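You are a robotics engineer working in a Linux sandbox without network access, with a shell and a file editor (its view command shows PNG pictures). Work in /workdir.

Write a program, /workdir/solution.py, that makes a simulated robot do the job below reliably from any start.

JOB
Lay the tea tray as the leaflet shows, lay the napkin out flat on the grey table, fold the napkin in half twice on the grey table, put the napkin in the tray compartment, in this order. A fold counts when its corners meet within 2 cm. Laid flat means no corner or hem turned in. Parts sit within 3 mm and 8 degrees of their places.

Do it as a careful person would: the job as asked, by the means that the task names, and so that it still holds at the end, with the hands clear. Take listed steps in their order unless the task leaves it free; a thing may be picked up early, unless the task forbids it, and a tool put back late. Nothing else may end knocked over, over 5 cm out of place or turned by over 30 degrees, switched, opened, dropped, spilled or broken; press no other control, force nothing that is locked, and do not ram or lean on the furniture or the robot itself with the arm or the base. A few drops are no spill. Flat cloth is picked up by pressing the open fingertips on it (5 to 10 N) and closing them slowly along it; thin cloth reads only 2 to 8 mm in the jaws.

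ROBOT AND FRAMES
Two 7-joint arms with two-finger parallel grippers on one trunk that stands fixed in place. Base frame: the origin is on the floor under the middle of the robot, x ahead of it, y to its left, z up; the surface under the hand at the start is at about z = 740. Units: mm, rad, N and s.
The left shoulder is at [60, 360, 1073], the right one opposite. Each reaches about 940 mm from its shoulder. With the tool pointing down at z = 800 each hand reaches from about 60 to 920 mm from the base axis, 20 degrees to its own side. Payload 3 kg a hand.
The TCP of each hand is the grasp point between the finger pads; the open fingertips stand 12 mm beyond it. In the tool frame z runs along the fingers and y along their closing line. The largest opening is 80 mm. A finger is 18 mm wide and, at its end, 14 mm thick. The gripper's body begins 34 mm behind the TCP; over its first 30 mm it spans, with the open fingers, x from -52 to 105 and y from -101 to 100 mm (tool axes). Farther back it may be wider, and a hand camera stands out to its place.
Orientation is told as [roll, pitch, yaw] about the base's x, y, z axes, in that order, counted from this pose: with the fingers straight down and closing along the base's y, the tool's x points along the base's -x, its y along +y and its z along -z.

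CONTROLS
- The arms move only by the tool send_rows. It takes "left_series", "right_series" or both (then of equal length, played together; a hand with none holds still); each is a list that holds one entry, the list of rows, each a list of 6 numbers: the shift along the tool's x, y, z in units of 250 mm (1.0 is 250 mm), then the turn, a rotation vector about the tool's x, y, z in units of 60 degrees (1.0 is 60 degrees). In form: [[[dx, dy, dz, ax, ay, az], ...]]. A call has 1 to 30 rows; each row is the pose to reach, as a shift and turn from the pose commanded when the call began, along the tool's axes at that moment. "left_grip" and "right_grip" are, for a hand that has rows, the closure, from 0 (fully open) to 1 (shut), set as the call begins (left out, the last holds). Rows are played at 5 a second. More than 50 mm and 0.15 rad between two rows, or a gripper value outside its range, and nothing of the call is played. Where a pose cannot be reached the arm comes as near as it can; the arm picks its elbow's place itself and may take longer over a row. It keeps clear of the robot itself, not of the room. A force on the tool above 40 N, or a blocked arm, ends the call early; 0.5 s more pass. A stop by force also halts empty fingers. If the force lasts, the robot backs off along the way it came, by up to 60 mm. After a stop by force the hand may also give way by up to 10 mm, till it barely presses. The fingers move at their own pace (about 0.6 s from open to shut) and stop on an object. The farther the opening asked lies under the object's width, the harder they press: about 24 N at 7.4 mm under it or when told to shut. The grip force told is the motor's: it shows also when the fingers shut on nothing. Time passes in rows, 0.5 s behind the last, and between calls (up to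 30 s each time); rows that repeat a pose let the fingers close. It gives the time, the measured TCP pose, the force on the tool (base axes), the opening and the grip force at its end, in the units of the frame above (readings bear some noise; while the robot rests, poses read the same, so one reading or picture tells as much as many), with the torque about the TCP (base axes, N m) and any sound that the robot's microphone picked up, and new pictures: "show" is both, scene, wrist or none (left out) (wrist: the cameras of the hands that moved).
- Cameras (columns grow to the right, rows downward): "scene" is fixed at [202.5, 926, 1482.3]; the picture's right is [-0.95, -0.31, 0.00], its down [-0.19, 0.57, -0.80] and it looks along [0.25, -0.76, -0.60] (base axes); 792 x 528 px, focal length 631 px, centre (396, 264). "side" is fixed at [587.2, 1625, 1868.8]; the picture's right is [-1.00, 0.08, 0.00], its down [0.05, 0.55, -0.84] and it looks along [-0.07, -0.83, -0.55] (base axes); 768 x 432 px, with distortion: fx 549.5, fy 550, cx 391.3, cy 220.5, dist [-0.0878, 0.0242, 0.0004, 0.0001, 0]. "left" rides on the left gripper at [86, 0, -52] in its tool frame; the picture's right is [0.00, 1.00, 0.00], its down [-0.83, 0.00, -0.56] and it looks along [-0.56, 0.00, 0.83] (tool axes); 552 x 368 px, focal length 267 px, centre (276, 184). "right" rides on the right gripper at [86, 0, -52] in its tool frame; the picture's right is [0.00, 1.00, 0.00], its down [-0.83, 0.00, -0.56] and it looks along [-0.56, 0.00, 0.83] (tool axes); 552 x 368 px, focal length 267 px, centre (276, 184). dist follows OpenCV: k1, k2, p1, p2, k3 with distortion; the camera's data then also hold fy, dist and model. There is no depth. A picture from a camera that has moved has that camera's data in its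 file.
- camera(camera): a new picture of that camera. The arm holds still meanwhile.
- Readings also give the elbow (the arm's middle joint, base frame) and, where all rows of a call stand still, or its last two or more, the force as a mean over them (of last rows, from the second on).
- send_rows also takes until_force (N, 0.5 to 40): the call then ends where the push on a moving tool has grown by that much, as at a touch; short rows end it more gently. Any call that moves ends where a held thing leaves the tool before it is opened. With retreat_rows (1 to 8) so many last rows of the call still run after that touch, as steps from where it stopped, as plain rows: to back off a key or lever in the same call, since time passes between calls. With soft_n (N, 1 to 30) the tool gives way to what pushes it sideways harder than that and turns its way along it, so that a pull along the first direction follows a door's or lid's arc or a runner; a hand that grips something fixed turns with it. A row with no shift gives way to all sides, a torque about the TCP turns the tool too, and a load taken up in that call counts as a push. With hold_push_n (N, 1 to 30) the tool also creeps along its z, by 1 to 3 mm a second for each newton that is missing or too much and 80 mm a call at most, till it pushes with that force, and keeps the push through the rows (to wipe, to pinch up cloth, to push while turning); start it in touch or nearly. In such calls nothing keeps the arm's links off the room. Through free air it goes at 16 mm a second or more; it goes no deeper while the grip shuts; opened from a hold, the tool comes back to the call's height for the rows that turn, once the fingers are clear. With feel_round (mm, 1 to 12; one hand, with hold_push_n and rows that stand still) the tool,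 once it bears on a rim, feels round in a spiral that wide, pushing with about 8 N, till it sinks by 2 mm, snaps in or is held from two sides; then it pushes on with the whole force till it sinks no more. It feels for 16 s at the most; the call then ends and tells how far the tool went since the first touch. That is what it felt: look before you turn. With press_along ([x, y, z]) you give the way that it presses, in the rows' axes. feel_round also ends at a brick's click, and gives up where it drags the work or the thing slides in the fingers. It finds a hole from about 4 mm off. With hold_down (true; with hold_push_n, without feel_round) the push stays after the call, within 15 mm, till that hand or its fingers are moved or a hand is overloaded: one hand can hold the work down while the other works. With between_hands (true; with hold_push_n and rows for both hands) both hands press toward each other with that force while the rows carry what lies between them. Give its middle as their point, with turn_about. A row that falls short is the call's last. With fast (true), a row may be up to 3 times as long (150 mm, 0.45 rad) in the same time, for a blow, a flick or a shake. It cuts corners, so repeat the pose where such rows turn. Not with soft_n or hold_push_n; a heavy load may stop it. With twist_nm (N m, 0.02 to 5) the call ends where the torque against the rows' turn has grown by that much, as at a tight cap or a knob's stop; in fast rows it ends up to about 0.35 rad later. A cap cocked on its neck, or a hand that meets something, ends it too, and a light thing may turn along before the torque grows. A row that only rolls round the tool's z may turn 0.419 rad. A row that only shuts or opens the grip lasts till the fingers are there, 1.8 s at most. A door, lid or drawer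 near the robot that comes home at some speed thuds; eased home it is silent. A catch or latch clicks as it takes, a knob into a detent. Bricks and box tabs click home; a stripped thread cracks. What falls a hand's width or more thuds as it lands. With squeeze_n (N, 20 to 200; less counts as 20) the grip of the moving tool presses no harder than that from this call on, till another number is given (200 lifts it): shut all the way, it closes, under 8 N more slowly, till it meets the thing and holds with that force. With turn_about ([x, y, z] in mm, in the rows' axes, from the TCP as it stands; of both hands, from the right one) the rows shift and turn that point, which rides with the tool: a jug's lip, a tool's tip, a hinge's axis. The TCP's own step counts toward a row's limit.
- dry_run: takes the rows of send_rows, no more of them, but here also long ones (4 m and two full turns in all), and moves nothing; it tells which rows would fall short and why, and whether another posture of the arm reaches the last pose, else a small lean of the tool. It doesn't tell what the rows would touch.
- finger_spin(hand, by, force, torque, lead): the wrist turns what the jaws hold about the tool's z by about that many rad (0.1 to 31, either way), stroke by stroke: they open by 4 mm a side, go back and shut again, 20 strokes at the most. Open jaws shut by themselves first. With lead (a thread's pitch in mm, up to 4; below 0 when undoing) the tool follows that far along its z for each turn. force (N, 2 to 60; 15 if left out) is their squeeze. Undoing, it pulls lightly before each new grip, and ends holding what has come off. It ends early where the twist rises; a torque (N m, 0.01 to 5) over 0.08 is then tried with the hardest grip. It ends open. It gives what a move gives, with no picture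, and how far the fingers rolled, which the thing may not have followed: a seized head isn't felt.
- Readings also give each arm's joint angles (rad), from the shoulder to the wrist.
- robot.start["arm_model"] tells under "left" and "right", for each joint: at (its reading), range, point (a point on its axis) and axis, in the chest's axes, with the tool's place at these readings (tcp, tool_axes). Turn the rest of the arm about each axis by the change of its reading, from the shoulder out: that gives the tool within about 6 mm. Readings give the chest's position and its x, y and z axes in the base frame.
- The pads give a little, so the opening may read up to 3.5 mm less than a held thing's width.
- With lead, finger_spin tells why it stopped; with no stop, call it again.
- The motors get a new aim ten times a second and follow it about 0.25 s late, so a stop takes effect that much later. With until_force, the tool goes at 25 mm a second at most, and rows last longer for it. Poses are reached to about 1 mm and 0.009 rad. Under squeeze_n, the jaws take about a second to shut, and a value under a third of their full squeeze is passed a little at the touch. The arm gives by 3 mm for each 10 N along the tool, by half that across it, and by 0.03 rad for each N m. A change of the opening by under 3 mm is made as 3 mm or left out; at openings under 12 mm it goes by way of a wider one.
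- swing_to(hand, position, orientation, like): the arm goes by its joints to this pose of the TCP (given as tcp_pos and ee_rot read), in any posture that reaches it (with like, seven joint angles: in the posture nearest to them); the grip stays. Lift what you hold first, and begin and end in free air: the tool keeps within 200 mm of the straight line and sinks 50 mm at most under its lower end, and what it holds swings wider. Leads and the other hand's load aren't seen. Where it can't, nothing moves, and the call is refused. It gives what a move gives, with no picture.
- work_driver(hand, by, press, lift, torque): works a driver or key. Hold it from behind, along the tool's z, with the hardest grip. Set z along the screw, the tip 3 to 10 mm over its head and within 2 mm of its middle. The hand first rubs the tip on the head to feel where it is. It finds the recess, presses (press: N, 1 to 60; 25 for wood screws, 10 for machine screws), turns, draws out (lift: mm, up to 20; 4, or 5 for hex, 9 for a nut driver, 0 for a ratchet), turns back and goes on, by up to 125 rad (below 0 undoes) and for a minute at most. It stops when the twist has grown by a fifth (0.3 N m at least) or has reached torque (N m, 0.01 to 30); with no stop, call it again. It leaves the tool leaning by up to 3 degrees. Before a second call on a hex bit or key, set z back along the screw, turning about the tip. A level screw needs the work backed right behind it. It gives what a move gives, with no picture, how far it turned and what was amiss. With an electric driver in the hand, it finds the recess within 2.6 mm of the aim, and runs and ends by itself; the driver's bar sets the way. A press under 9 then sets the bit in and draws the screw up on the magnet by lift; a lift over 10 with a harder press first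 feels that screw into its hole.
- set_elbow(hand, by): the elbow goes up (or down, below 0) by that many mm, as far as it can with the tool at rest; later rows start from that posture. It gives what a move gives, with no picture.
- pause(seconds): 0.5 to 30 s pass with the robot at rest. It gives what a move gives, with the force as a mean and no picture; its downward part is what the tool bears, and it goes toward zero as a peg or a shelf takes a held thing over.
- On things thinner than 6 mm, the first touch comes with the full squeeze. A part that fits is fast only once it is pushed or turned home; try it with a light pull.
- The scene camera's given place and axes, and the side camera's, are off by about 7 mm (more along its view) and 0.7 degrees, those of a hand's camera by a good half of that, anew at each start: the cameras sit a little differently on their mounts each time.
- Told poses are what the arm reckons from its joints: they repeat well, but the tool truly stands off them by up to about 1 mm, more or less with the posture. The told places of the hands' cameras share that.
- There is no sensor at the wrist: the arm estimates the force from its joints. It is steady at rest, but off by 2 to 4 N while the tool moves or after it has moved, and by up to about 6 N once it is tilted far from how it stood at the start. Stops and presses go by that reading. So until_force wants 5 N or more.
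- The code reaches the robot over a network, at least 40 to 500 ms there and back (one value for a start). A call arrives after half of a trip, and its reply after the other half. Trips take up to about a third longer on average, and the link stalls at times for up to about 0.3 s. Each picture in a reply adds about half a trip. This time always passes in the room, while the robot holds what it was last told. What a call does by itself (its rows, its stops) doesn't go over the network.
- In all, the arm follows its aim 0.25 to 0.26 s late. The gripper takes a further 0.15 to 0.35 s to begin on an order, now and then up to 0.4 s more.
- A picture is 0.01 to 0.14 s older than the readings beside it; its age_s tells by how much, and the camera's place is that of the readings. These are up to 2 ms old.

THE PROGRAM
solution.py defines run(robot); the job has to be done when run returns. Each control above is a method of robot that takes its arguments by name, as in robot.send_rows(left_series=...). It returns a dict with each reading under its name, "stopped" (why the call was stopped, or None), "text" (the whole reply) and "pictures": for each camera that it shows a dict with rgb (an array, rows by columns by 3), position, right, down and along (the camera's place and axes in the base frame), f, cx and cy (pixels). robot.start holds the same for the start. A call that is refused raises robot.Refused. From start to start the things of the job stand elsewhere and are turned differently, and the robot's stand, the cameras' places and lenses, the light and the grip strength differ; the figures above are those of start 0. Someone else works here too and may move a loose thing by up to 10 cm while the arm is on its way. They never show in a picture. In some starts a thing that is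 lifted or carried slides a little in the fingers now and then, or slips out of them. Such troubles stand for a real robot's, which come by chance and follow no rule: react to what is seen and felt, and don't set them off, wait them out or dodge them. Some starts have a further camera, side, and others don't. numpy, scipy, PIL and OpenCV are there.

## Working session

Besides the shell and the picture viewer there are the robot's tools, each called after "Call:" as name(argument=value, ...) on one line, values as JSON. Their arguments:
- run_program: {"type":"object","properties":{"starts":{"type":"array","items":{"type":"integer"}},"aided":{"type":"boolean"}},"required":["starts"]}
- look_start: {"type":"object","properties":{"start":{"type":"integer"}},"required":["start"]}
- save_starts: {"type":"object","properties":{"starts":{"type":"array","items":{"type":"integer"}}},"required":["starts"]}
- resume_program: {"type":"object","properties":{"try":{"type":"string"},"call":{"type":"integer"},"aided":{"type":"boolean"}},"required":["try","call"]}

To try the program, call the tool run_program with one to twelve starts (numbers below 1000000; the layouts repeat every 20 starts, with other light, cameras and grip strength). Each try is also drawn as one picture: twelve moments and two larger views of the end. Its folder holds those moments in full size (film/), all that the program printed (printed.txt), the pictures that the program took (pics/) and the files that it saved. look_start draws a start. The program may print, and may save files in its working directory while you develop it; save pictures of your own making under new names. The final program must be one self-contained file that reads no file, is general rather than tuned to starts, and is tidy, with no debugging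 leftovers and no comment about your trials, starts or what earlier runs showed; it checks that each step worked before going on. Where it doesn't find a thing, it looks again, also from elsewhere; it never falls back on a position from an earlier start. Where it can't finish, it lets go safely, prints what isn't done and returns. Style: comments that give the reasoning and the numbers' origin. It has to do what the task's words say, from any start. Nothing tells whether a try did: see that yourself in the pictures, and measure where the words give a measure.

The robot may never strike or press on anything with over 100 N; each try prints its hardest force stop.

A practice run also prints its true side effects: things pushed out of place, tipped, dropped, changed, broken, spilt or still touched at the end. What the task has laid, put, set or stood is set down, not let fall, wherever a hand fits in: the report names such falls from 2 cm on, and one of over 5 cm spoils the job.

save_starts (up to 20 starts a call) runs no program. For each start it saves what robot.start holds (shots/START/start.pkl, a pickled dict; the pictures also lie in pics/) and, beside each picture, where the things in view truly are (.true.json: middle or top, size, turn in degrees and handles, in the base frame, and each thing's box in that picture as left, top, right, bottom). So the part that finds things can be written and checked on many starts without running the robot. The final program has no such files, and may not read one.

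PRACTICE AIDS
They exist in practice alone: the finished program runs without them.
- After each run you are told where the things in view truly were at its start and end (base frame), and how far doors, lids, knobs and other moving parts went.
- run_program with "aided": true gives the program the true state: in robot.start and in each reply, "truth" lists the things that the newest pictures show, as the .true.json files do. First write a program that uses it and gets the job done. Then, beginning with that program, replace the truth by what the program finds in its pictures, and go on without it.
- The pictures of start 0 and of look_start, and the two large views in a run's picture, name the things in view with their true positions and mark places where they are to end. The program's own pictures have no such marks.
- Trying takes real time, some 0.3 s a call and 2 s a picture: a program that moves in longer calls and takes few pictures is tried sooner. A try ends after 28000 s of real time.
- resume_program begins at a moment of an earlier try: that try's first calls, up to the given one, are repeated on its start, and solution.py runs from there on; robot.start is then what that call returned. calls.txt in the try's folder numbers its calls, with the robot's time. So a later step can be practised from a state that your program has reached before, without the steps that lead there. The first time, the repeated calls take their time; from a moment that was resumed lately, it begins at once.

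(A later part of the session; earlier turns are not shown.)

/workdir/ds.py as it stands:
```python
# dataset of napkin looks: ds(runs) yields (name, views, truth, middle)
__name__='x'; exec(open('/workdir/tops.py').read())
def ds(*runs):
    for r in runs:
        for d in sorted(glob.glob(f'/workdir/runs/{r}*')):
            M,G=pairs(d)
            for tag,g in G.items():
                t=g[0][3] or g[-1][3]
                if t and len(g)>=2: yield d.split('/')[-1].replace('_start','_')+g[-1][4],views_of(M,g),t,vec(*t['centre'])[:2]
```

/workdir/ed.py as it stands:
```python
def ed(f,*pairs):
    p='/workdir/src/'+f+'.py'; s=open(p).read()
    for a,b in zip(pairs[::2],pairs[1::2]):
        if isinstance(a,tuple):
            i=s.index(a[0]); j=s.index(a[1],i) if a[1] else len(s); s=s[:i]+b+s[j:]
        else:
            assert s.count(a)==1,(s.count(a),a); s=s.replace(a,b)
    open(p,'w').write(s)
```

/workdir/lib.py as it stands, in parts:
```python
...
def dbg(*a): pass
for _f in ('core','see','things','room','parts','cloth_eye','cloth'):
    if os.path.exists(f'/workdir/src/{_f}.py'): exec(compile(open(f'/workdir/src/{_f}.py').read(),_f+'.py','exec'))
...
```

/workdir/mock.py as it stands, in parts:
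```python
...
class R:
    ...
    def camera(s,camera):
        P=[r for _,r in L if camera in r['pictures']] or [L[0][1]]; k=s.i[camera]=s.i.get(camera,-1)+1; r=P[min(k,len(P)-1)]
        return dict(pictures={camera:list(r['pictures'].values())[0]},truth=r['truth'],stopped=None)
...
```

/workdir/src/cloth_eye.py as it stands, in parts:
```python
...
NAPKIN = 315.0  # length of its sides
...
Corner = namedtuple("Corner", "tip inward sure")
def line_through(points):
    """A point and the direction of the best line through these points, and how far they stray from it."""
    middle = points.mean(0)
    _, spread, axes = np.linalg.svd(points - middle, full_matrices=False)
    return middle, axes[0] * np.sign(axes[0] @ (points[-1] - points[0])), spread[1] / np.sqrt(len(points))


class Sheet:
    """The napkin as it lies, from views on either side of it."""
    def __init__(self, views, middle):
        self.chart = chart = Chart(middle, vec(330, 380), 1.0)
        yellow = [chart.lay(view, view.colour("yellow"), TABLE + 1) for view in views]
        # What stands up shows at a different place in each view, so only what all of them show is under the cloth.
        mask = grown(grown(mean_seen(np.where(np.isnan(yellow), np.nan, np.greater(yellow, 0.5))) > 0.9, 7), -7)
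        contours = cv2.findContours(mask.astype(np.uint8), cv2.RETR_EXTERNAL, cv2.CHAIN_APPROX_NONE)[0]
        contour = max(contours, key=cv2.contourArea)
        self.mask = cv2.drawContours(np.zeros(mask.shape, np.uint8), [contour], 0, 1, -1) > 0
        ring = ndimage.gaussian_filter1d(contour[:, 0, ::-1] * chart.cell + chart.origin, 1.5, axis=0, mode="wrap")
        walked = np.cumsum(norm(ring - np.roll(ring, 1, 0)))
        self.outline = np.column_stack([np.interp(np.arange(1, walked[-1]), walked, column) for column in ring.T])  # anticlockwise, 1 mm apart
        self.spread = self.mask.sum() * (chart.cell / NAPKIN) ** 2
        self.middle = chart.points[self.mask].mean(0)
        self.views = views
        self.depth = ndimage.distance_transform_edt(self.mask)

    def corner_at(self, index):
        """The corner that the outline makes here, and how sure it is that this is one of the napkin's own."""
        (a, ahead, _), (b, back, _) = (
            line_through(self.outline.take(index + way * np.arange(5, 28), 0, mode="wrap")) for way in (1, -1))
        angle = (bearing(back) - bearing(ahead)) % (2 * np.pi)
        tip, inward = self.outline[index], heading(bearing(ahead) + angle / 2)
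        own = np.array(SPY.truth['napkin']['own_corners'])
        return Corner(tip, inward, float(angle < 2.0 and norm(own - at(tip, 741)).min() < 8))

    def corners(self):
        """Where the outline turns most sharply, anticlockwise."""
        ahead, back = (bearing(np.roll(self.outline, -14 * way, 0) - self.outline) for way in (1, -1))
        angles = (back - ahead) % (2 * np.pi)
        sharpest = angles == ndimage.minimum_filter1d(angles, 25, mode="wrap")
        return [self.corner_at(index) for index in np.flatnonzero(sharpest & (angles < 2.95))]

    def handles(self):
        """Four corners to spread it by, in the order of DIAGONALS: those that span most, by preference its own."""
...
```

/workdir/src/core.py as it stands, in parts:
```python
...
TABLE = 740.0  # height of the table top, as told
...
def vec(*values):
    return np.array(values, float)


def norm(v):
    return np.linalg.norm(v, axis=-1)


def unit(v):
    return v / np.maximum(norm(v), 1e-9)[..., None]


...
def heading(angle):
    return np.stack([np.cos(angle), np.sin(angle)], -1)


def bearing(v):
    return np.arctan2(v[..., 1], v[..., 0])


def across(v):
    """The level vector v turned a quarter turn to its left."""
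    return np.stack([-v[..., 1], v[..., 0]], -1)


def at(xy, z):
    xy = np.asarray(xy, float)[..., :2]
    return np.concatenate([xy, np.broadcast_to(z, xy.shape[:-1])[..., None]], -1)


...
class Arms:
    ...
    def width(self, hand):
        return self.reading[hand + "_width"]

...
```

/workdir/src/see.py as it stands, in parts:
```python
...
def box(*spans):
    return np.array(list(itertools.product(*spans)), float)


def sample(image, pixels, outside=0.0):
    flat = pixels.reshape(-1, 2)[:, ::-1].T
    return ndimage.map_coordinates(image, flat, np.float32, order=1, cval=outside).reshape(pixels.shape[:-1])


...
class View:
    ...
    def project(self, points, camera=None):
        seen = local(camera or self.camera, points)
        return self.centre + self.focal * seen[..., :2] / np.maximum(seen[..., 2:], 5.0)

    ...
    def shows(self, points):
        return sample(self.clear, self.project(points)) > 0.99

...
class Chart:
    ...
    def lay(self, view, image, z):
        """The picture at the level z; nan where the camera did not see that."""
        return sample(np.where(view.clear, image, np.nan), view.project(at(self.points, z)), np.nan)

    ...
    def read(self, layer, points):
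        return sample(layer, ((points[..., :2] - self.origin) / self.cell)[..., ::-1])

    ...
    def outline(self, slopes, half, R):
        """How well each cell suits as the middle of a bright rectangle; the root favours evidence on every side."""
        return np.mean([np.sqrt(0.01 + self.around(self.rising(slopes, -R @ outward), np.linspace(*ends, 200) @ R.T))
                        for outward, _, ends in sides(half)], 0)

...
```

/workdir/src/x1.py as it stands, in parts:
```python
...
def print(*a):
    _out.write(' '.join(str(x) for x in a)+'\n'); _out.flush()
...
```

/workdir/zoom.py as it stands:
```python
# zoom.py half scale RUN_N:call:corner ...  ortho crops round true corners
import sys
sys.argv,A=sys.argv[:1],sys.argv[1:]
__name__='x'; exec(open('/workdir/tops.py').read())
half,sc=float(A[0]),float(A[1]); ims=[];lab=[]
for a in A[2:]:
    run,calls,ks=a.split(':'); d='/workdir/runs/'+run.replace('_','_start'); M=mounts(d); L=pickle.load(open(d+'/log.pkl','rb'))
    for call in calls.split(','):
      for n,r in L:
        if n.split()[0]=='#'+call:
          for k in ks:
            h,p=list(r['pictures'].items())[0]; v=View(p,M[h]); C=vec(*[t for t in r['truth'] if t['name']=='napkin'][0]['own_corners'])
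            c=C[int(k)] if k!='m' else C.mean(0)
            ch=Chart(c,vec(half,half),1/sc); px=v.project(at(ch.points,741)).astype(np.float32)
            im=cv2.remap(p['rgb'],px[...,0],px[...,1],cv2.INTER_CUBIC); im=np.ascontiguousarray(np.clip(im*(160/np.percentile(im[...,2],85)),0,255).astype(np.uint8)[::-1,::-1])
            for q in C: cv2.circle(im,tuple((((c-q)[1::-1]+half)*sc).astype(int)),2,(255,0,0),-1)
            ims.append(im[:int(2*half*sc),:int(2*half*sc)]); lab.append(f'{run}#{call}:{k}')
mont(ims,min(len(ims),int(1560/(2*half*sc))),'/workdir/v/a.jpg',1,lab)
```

View /workdir/v/a.jpg

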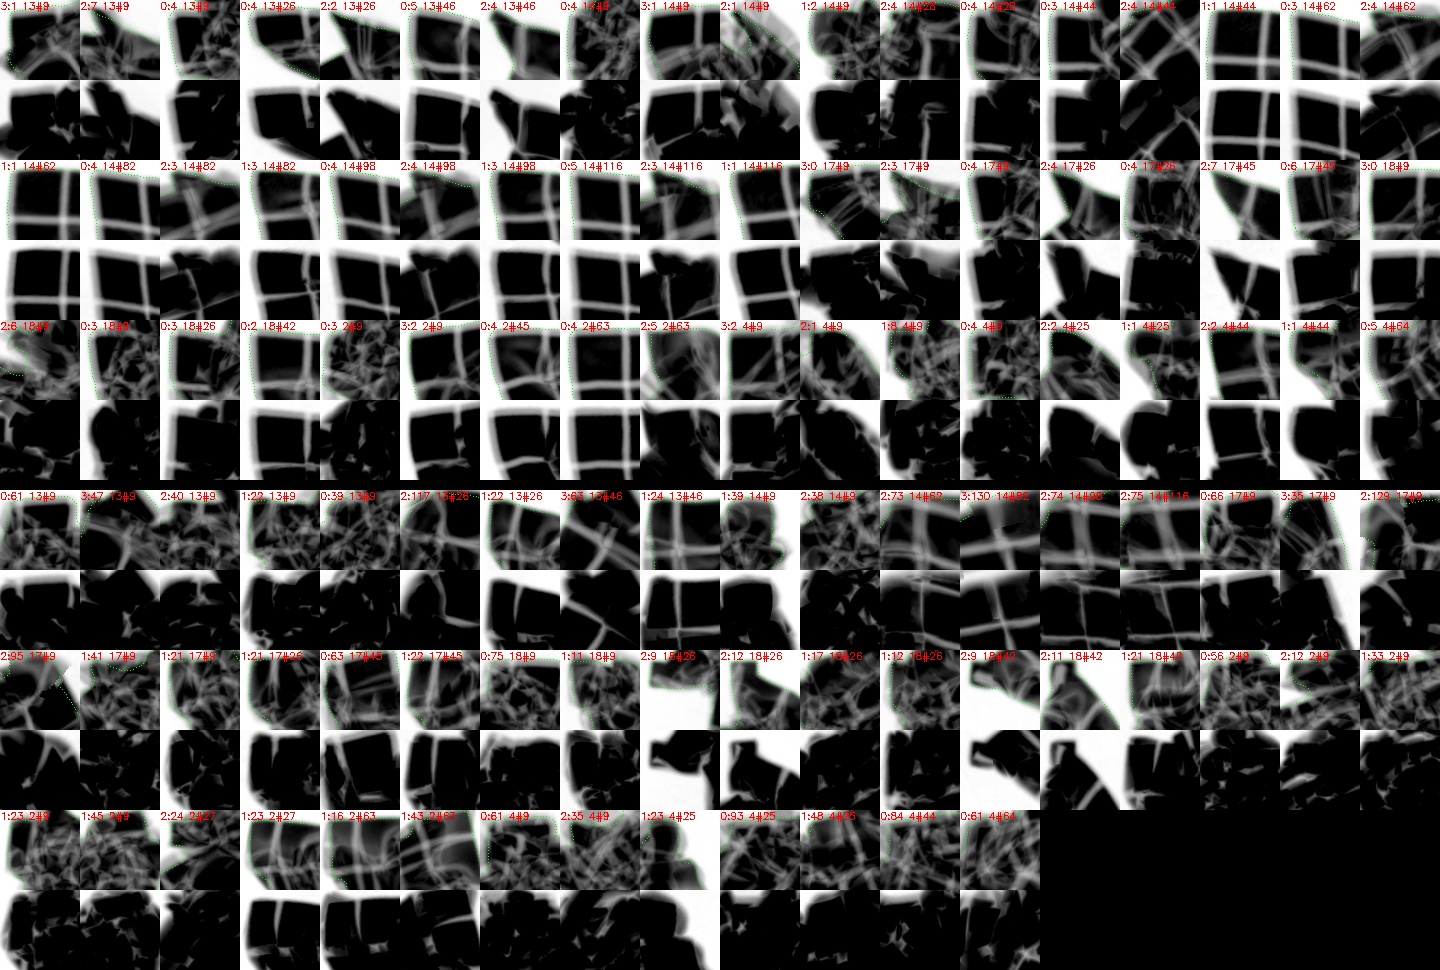

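```bash
cd /workdir; python3 - <<'E'
from ed import ed
ed('cloth_eye',('    def corner_at(self','    def corners(self'),'''    def paleness(self, points, outward, count):
        """0 on plain yellow, 0.5 on a stripe and 1 on the table, in the `count` views taken farthest `outward`."""
        points = at(points, TABLE + 1)
        order = sorted(zip(self.views, self.plain), key=lambda pair: (
            pair[0].shows(points).mean() > 0.9, pair[0].camera.p[:2] @ outward), reverse=True)
        return np.array([np.clip(1 - sample(view.saturation, view.project(points)) / plain, 0, 1) for view, plain in order[:count]])

    def corner_at(self, index):
        """The corner that the outline makes here, and how sure it is that this is one of the napkin's own.

        Those are square and plain, and along their hems the first stripe comes after a whole pitch.
        """
        (a, ahead, stray_a), (b, back, stray_b) = (
            line_through(self.outline.take(index + way * np.arange(6, 27), 0, mode="wrap")) for way in (1, -1))
        angle = (bearing(back) - bearing(ahead)) % (2 * np.pi)
        tip, inward = self.outline[index], heading(bearing(ahead) + angle / 2)
        square = np.exp(-0.5 * (max(angle - 1.65, 1.3 - angle, 0) / 0.2) ** 2)
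        cell = tip + box(range(8, 26, 2), range(8, 26, 2)) @ vec(ahead, back)
        plain = np.clip(1.5 - self.paleness(cell, -inward, 2).max(1).min() / 0.2, 0, 1)
        striped = []
        for way in (1, -1):
            hem = self.outline.take(index + way * np.arange(8, 60), 0, mode="wrap")
            start, along, stray = line_through(hem[:40])
            within = way * across(along)
            pale = self.paleness(start + np.arange(-19, 32)[:, None, None] * along + vec(9, 11, 13)[:, None] * within, -within, 2).mean(-1)
            striped.append(np.clip((pale[:, 37:].min(0).max() - pale[:, :30].min(0).max()) / 0.3, -1, 1) * np.clip(2.5 - stray, 0, 1))
        self.note = (np.degrees(angle), stray_a, stray_b, plain, *striped)
        return Corner(tip, inward, square * plain * np.clip(0.4 + 0.6 * sum(striped), 0, 1))

''','        self.views = views\n','''        self.views = views
        self.plain = [np.nanpercentile(chart.lay(view, view.saturation, TABLE + 1)[self.mask], 60) for view in views]
''')
E
cat > /tmp/b.py <<'E'
exec(open('/workdir/ds.py').read())
seen=[]; T=[];F=[]; ca=Sheet.corner_at
def w(s,i): c=ca(s,i); return c,s.note
Sheet.corner_at=w
for name,V,t,m in ds(*sys.argv[1:]):
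    s=Sheet(V,m); C=vec(*t['own_corners'])
    for c,note in s.corners():
        d=norm(C[:,:2]-c.tip)
        if any(n==name.split('#')[0] and norm(p-c.tip)<8 for n,p in seen): continue
        seen.append((name.split('#')[0],c.tip))
        (T if d.min()<9 else F).append((c.sure,'%s %d:%d z%d %.2f %s'%(name,d.argmin(),d.min(),C[d.argmin(),2]-741,c.sure,vec(*note).round(1).tolist())))
print(len(T),len(F)); print('\n'.join(x for s,x in sorted(T) if s<.6)); print(); print('\n'.join(x for s,x in sorted(F) if s>.1))
E
python3 /tmp/b.py 032
```

```text
114 259
032_13#26 2:2 z3 0.00 [43.3, 0.2, 0.3, 1.0, -0.7, -0.1]
032_13#46 2:4 z0 0.00 [32.8, 0.4, 0.2, 0.0, 1.0, -0.8]
032_13#63 2:3 z16 0.00 [42.3, 0.8, 0.2, 0.1, 0.0, -1.0]
032_13#9 2:7 z6 0.00 [73.3, 1.6, 0.3, 0.0, -0.0, -0.4]
032_14#116 2:3 z3 0.00 [63.1, 0.5, 0.3, 0.0, -0.0, -0.0]
032_14#28 0:4 z0 0.00 [125.7, 0.2, 1.3, 0.0, 1.0, -0.3]
032_14#28 2:4 z5 0.00 [120.2, 1.1, 0.5, 0.0, -0.0, -0.5]
032_14#44 2:4 z5 0.00 [153.3, 0.7, 0.1, 0.0, -1.0, -1.0]
032_14#62 2:4 z2 0.00 [84.8, 1.0, 0.4, 0.0, -0.0, -0.2]
032_14#82 2:3 z1 0.00 [88.3, 1.4, 0.2, 0.0, 0.0, -0.0]
032_14#9 0:4 z0 0.00 [111.7, 0.2, 1.0, 0.0, 1.0, 0.1]
032_14#9 2:1 z0 0.00 [21.0, 0.1, 0.5, 0.0, -0.4, -1.0]
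032_14#98 2:4 z3 0.00 [67.0, 0.7, 0.2, 0.0, -0.0, -0.1]
032_17#26 0:4 z0 0.00 [140.8, 0.2, 1.5, 0.0, 1.0, -0.2]
032_17#9 0:4 z0 0.00 [116.2, 0.3, 1.3, 0.0, 1.0, -0.2]
032_18#60 2:5 z0 0.00 [77.1, 0.3, 0.1, 0.0, 0.4, 1.0]
032_18#9 0:3 z0 0.00 [110.1, 0.5, 1.1, 0.0, 1.0, -0.1]
032_18#99 2:6 z0 0.00 [86.4, 0.2, 0.2, 0.0, 0.7, -1.0]
032_2#27 0:8 z0 0.00 [169.1, 0.4, 1.3, 0.0, 1.0, 0.6]
032_2#9 0:3 z0 0.00 [146.1, 0.2, 0.9, 0.0, 1.0, 0.4]
032_4#9 0:4 z0 0.00 [108.8, 0.2, 1.2, 0.0, 1.0, 0.3]
032_17#9 2:3 z0 0.00 [30.3, 0.1, 0.2, 1.0, 0.0, -0.5]
032_18#9 2:6 z0 0.00 [36.1, 1.0, 1.3, 1.0, -0.1, -0.0]
032_13#9 0:4 z0 0.02 [98.8, 0.2, 1.1, 0.0, 1.0, 0.0]
032_17#26 2:4 z8 0.05 [48.8, 0.2, 0.3, 0.9, 0.6, -0.1]
032_17#45 2:7 z2 0.12 [50.8, 0.5, 0.2, 1.0, 0.9, 1.0]
032_13#26 3:2 z0 0.21 [108.5, 0.6, 0.1, 1.0, 0.6, -0.5]
032_18#79 2:2 z0 0.21 [79.8, 0.2, 0.9, 0.5, 1.0, -1.0]
032_14#136 2:2 z3 0.34 [57.9, 0.5, 0.3, 1.0, 1.0, -0.1]
032_4#25 1:1 z0 0.40 [76.3, 0.9, 0.4, 1.0, -0.0, 0.0]
032_4#44 1:1 z0 0.40 [86.8, 0.4, 0.2, 1.0, -0.0, 0.0]
032_4#9 2:1 z2 0.49 [107.1, 1.0, 0.3, 1.0, -0.0, 0.8]

032_2#9 1:33 z0 0.11 [103.3, 1.2, 0.1, 1.0, 0.6, -1.0]
032_13#26 1:22 z0 0.12 [82.6, 0.0, 0.6, 0.5, 0.7, -1.0]
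032_2#83 1:25 z1 0.20 [108.2, 0.2, 0.2, 1.0, 1.0, -1.0]
032_14#9 2:38 z0 0.23 [110.4, 1.5, 0.2, 0.6, 0.7, 0.2]
032_18#79 1:18 z0 0.37 [97.1, 0.1, 0.0, 1.0, 1.0, -1.0]
032_2#9 2:12 z0 0.44 [61.3, 0.9, 0.1, 1.0, 0.7, 0.0]
032_18#9 1:11 z0 0.75 [79.0, 0.1, 0.2, 1.0, 1.0, -0.4]
```

```bash
cd /workdir; python3 - <<'E'
from ed import ed
ed('cloth_eye',('        (a, ahead, stray_a), (b, back, stray_b) = (\n            line_through(self.outline.take(index + way * np.arange(6, 27)','    def corners(self'),'''        tip = self.outline[index]
        ahead, back = (line_through(self.outline.take(index + way * np.arange(3, 18), 0, mode="wrap"))[1] for way in (1, -1))
        angle = (bearing(back) - bearing(ahead)) % (2 * np.pi)
        inward, striped, plain = heading(bearing(ahead) + angle / 2), [], []
        for way in (1, -1):
            start, along, stray = line_through(self.outline.take(index + way * np.arange(8, 48), 0, mode="wrap"))
            within, start = way * across(along), start + along * ((tip - start) @ along)
            hem = self.paleness(start + np.arange(9, 60)[:, None, None] * along + vec(9, 11, 13)[:, None] * within, -within).mean(-1).min(0)
            striped.append(np.clip((hem[36:].max() - hem[:29].max()) / 0.3, -1, 1) * np.clip(2.5 - stray, 0, 1))
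            cell = self.paleness(start + box(range(9, 30, 2), range(9, 20, 2)) @ vec(along, within), -along - within)
            plain.append(np.clip(1.5 - cell.max(1).min() / 0.25, 0, 1))
        self.note = (np.degrees(angle), *plain, *striped)
        sure = np.max(np.multiply(striped, plain) * np.minimum(1 + np.flip(striped), 1)) * np.clip((2.7 - angle) / 0.6, 0, 1)
        return Corner(tip, inward, max(sure, 0.6 * np.clip((1.45 - angle) / 0.3, 0, 1)))

''','outward, count):','outward):','in the `count` views','in the two views','order[:count]','order[:2]')
E
python3 /tmp/b.py 032
```

```text
114 259
032_14#28 2:4 z5 -0.00 [93.1, 0.0, 0.9, -0.0, -0.4]
032_14#44 2:4 z5 -0.00 [129.0, 0.0, 0.0, -1.0, -1.0]
032_18#60 2:5 z0 0.00 [85.3, 0.0, 0.0, 0.3, 1.0]
032_18#79 2:2 z0 -0.00 [105.1, 1.0, 0.0, 1.0, -1.0]
032_18#99 2:6 z0 -0.00 [95.5, 1.0, 0.0, 0.7, -1.0]
032_4#25 1:1 z0 0.00 [102.6, 1.0, 1.0, -0.0, 0.0]
032_4#44 1:1 z0 0.00 [96.1, 0.8, 1.0, 0.0, 0.0]
032_2#27 0:8 z0 0.11 [150.5, 0.9, 0.0, 1.0, 0.6]
032_14#28 0:4 z0 0.12 [103.2, 0.2, 0.0, 1.0, -0.3]
032_2#9 0:3 z0 0.25 [124.3, 0.0, 0.6, 1.0, 0.4]
032_13#26 3:2 z0 0.28 [100.0, 1.0, 1.0, 0.6, -0.5]
032_4#64 1:2 z0 0.30 [97.3, 1.0, 1.0, 0.3, 0.1]
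032_14#82 2:3 z1 0.53 [67.8, 1.0, 0.0, 0.0, -0.0]

032_17#45 1:22 z0 0.10 [103.9, 1.0, 0.0, 1.0, -0.9]
032_17#9 2:95 z0 0.11 [126.6, 1.0, 1.0, 0.0, 0.1]
032_4#9 0:61 z0 0.11 [104.6, 0.0, 0.2, -0.2, 0.8]
032_4#25 1:48 z0 0.16 [123.5, 1.0, 0.4, 0.2, -0.3]
032_14#9 1:39 z0 0.18 [116.7, 0.0, 1.0, -0.6, 0.4]
032_17#45 1:43 z0 0.19 [133.8, 0.0, 1.0, -0.7, 1.0]
032_14#62 3:124 z0 0.26 [138.1, 1.0, 0.0, 0.5, 0.6]
032_2#135 1:30 z0 0.27 [135.7, 0.0, 1.0, -0.5, 1.0]
032_17#26 0:37 z0 0.29 [144.6, 0.0, 1.0, -0.0, 1.0]
032_14#136 2:143 z3 0.31 [123.0, 0.0, 1.0, -0.1, 0.4]
032_18#9 1:41 z0 0.35 [125.6, 0.0, 1.0, -0.5, 0.8]
032_17#9 1:43 z0 0.39 [141.4, 0.2, 1.0, 0.3, 1.0]
032_2#119 1:31 z1 0.39 [141.3, 0.0, 1.0, 0.7, 1.0]
032_2#9 2:12 z0 0.42 [83.5, 0.6, 1.0, 0.7, 0.0]
032_4#9 2:35 z2 0.43 [70.7, 0.0, 0.3, 0.0, 0.1]
032_13#9 3:116 z0 0.47 [133.4, 1.0, 0.4, 0.8, 1.0]
032_13#9 1:22 z0 0.47 [89.5, 1.0, 0.2, 1.0, -0.5]
032_14#44 2:78 z5 0.47 [138.4, 1.0, 0.0, 1.0, 0.8]
032_2#9 1:45 z0 0.49 [127.0, 0.0, 1.0, -0.4, 1.0]
032_17#9 1:41 z0 0.60 [58.4, 0.0, 0.4, -0.0, -0.5]
032_13#9 1:44 z0 0.62 [133.3, 0.0, 1.0, 1.0, 1.0]
032_18#99 1:24 z0 0.63 [125.8, 0.0, 1.0, -0.3, 1.0]
032_17#26 0:55 z0 0.67 [131.7, 0.0, 1.0, 1.0, 1.0]
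032_17#9 3:114 z0 0.70 [130.2, 0.0, 1.0, -0.0, 1.0]
032_17#9 1:21 z0 0.75 [96.0, 1.0, 0.0, 1.0, -0.2]
032_18#9 1:11 z0 0.79 [84.9, 1.0, 0.1, 1.0, -0.2]
032_18#42 1:21 z0 0.95 [92.3, 1.0, 0.0, 1.0, -0.1]
032_18#26 2:9 z0 0.98 [110.1, 1.0, 1.0, 0.0, 1.0]
032_14#9 2:38 z0 1.00 [83.0, 1.0, 0.6, 1.0, 0.2]
032_18#26 1:12 z0 1.00 [102.9, 1.0, 0.5, 1.0, 0.5]
032_18#42 2:9 z0 1.00 [104.4, 0.0, 1.0, 0.0, 1.0]
032_2#9 1:23 z0 1.00 [95.7, 1.0, 0.0, 1.0, 0.0]
```

```bash
cd /workdir; sed -i 's/np.clip((2.7 - angle) \/ 0.6, 0, 1)/np.clip((2.35 - angle) \/ 0.45, 0, 1)/' src/cloth_eye.py; python3 zoom.py 85 1.5 032_2:154,155:2 032_18:156,157:2 032_14:154,155:2 030_2:135,136:2 032_2:151:1 032_13:150:1 032_18:153:1 032_14:151:1
```

```text
(no output)
```

View /workdir/v/a.jpg

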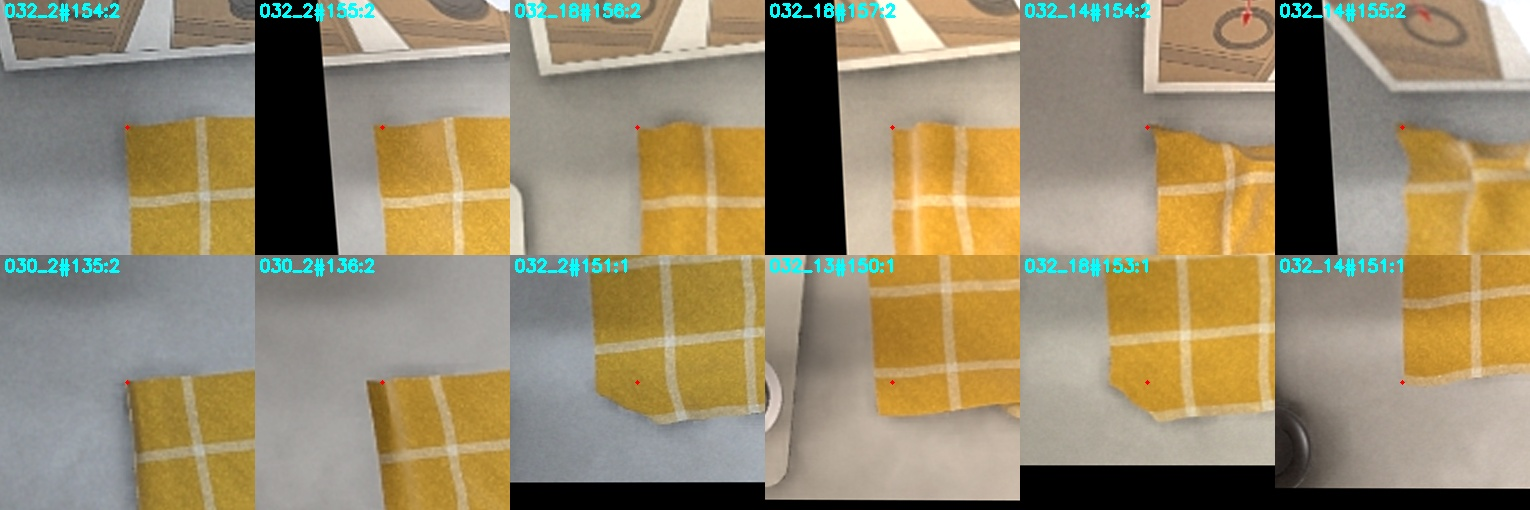

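```bash
cd /workdir; cat >> src/cloth_eye.py <<'E'

    def flaws(self):
        """Places on the outline where cloth is missing: between the hem and its first stripe, or from the width."""
        tips, found = [corner.tip for corner in self.handles()], []
        depths = np.arange(-40, 400)
        for a, b in zip(tips, np.roll(tips, -1, 0)):
            along, within = unit(b - a), across(unit(b - a))
            strip = a + np.arange(6, norm(b - a) - 5, 3)[:, None, None] * along + depths[:, None] * within
            cloth = self.chart.read(self.mask, strip) > 0.5
            pale = ndimage.uniform_filter(self.paleness(strip[:, :180], -within).mean(0), (7, 3), mode="nearest")
            self.note = getattr(self, "notes", [])
            for points, covered, profile in zip(strip, cloth, pale):
                hem = min(covered.argmax(), 110)
                found.append(Flaw(PITCH - 15 - profile[hem + 15:hem + 64].argmax(), NAPKIN - covered.sum(), points[hem], -within))
        return found
E
python3 - <<'E'
from ed import ed
ed('cloth_eye','NAPKIN = 315.0  # length of its sides','NAPKIN, PITCH = 315.0, 52.5  # length of its sides, and the distance between its pale stripes\nFlaw = namedtuple("Flaw", "hem width spot outward")')
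E
cat > /tmp/b.py <<'E'
exec(open('/workdir/ds.py').read())
for name,V,t,m in ds('032','030_start2','030_start14','030_start18'):
    if name not in '032_2#155 032_4#138 032_4#120 032_13#154 032_14#155 032_18#157 032_18#99 030_2#136 030_14#150 030_18#137'.split(): continue
    s=Sheet(V,m); F=s.flaws(); T=vec(*[c.tip for c in s.handles()]); print(name,t['lies_open'],round(s.spread,3),norm(T-np.roll(T,-1,0)).round(),norm(T[:2]-T[2:]).round())
    for _,g in itertools.groupby(F,key=lambda f:tuple(f.outward)):
        g=list(g); I=[0,1,2,4]+list(range(8,len(g)-6,8))+[-5,-3,-2,-1]; print('   ',' '.join('%d'%g[i].hem for i in I),'|',' '.join('%d'%g[i].width for i in I[3:-3:2]))
E
python3 /tmp/b.py
```

```text
032_13#154 0.94 1.004 [295. 312. 320. 323.] [456. 427.]
    3 2 3 3 1 1 1 1 2 2 1 1 2 3 2 0 1 0 0 | -10 -10 -8 -6 -3 1 -1
    24 24 23 22 22 23 23 10 2 -2 -4 -4 -5 -3 -3 -4 -4 -4 -3 | 17 21 10 -2 -5 -7 100
    -4 -4 -4 -4 -4 -2 -2 -1 -2 -4 -3 -3 -3 -3 -2 -3 -4 -4 -4 -4 | 101 0 -2 -4 -6 -8 -11
    1 1 1 1 3 2 2 3 3 1 3 1 1 2 1 2 1 0 0 1 | -9 -5 -5 -5 7 25 17
032_14#155 0.88 0.944 [304. 307. 319. 307.] [437. 437.]
    -10 -10 -10 3 3 6 6 6 9 10 7 4 3 3 4 5 5 5 5 | 3 5 5 8 2 2 3
    -1 -1 -1 -2 -2 -2 -3 -2 -2 -2 -2 -2 0 0 -1 0 -1 -2 -1 | 12 28 28 18 8 4 -4
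    0 -1 -1 -1 0 0 -1 -2 -3 -4 -5 -5 -5 -5 -4 -5 -3 -3 -4 -4 | 2 2 3 6 6 5 3
    2 3 3 3 3 5 5 7 10 15 16 29 33 34 19 14 12 11 12 | -6 2 8 16 28 31 13
032_18#99 0.93 0.984 [329. 277. 318. 285.] [437. 418.]
    -10 26 25 24 21 19 16 12 8 6 4 3 2 1 1 1 9 15 17 21 | 100 15 8 3 2 2 2
    -3 -3 -2 -1 -1 -2 0 -3 -4 -4 -3 -4 -2 -3 -5 -4 -4 -4 | -6 -3 0 -1 -3 -4
    -3 -3 -3 -4 -2 -3 -3 -2 -3 -3 -3 -4 -3 -5 -4 -6 -4 -4 -4 -4 | 16 4 3 4 5 11 17
    2 3 3 3 4 2 3 4 4 5 4 4 3 3 3 2 2 2 | -5 -1 0 0 -1 -6
032_18#157 0.95 1.026 [297. 319. 317. 312.] [452. 428.]
    5 5 5 5 5 5 5 4 2 3 2 1 0 2 3 2 1 1 1 | -2 -2 -5 -6 -8 -6 -6
    19 15 13 8 -1 -1 -1 -3 -2 -3 -2 -3 -2 -2 -2 -3 -3 -3 -3 -3 | -1 -6 -4 -2 -3 -3 7
    -3 -5 -5 -4 -3 -4 -4 -2 -3 -5 -4 -3 -4 -5 -3 -5 -4 -4 -3 -3 | 6 -7 -6 -8 -6 -4 -4
    2 2 2 3 2 1 2 2 3 3 3 2 3 2 2 0 1 2 1 | -4 -2 -2 0 -1 -6 0
032_2#155 0.97 1.027 [296. 314. 316. 320.] [450. 430.]
    2 2 2 1 1 2 3 5 5 4 3 3 3 3 3 3 2 2 2 | -10 -6 -4 -5 -5 -5 -5
    19 18 17 11 6 0 -1 0 -1 -3 -4 -3 -4 -3 -3 -3 -3 -4 -4 | 1 -7 -4 -4 -3 -2 -3
    -3 -3 -3 -4 -4 -2 -2 -1 -2 -4 -3 -4 -5 -4 -4 -4 -4 -4 -4 | -2 -4 -5 -6 -5 -5 -9
    2 2 2 1 2 0 2 2 3 3 2 2 2 2 -1 0 1 1 1 1 | -6 -2 -2 -5 -3 -6 4
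032_4#120 0.95 1.002 [318. 311. 312. 319.] [449. 441.]
    1 1 1 0 1 1 1 1 0 2 2 1 2 3 1 2 2 1 2 2 | -8 -4 -2 -1 1 5 -2
    -2 -2 -2 -2 -2 -1 -1 0 -2 -2 -2 -3 -3 -1 -1 -3 -3 -2 -2 | -8 -3 3 3 4 2 -5
    -3 -3 -3 -4 -4 -2 -3 -1 -2 -3 -3 -4 -4 -4 -4 -4 -4 -4 -5 | -3 3 4 1 -3 -3 -6
    3 1 2 1 4 2 4 2 4 4 4 7 6 5 5 3 3 3 4 4 | -5 1 3 3 5 -2 -8
032_4#138 0.96 1.02 [315. 316. 318. 320.] [452. 446.]
    1 1 1 2 1 1 0 1 1 2 1 1 2 1 1 2 2 1 2 | -9 -5 -4 -4 0 1 -4
    -3 -2 -3 -3 -1 -1 -1 0 -1 -2 -2 -2 -3 -3 -3 -3 -3 -3 -3 | -6 -2 2 -2 -2 -5 -9
    -4 -5 -5 -5 -5 -1 -3 -3 -2 -4 -4 -4 -3 -4 -2 -5 -5 -4 -4 -4 | -5 1 1 -3 -5 -5 -8
    5 5 4 4 5 4 5 4 4 4 4 7 7 8 6 5 5 5 6 6 | -9 -6 -3 -2 2 -1 -6
030_2#136 0.9 0.971 [292. 308. 315. 310.] [444. 422.]
    12 12 13 11 11 9 6 3 4 2 1 0 0 1 1 1 2 1 | 2 2 -3 -3 -6 -5
    23 23 23 24 24 25 23 18 19 18 13 8 6 1 -4 -4 -4 -4 -3 | 21 22 18 17 5 -3 61
    -4 -5 -4 -4 -6 -2 -2 0 -2 -3 -2 -3 -4 -5 -3 -4 -3 -4 -3 | 165 -3 -4 -6 -1 0 1
    3 3 3 1 0 0 2 2 2 3 3 3 4 2 2 0 1 0 0 | -9 -2 6 17 18 22 18
030_14#150 0.95 1.013 [321. 310. 317. 314.] [454. 437.]
    4 4 4 3 3 1 2 2 1 2 1 2 2 0 2 0 1 1 1 2 | -3 -4 1 2 0 -7 -6
    -4 -4 -4 -4 -5 -3 -2 -4 -5 0 -1 -3 -2 -2 -4 -4 -4 -4 -4 | -6 -2 1 4 -1 -2 -7
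    -1 -2 -3 -2 -3 -1 0 0 -1 -2 -2 -4 -4 -4 -4 -4 -5 -4 -4 | -3 -5 -3 0 0 -1 -3
    3 3 3 2 1 1 2 2 4 4 4 5 7 7 6 3 3 3 3 | -5 -1 -1 3 2 -2 -8
030_18#137 0.93 1.005 [316. 308. 320. 310.] [455. 431.]
    4 3 2 4 5 4 3 3 2 2 1 1 1 2 1 3 4 4 5 | 1 0 3 1 -2 -6 -5
    -1 -2 -4 -3 -4 -7 -3 -3 -4 -3 -7 0 -5 -1 -4 -5 -6 -6 -5 | -1 -3 5 5 6 1 -8
    -2 -3 -4 -5 -5 -3 -3 -2 -2 -2 -3 -4 -4 -4 -4 -4 -4 -3 -4 -4 | -2 -5 -7 -1 2 2 0
    2 3 3 2 2 2 3 3 4 4 4 5 6 6 6 4 4 3 3 | -4 0 3 5 3 -2 -3
```

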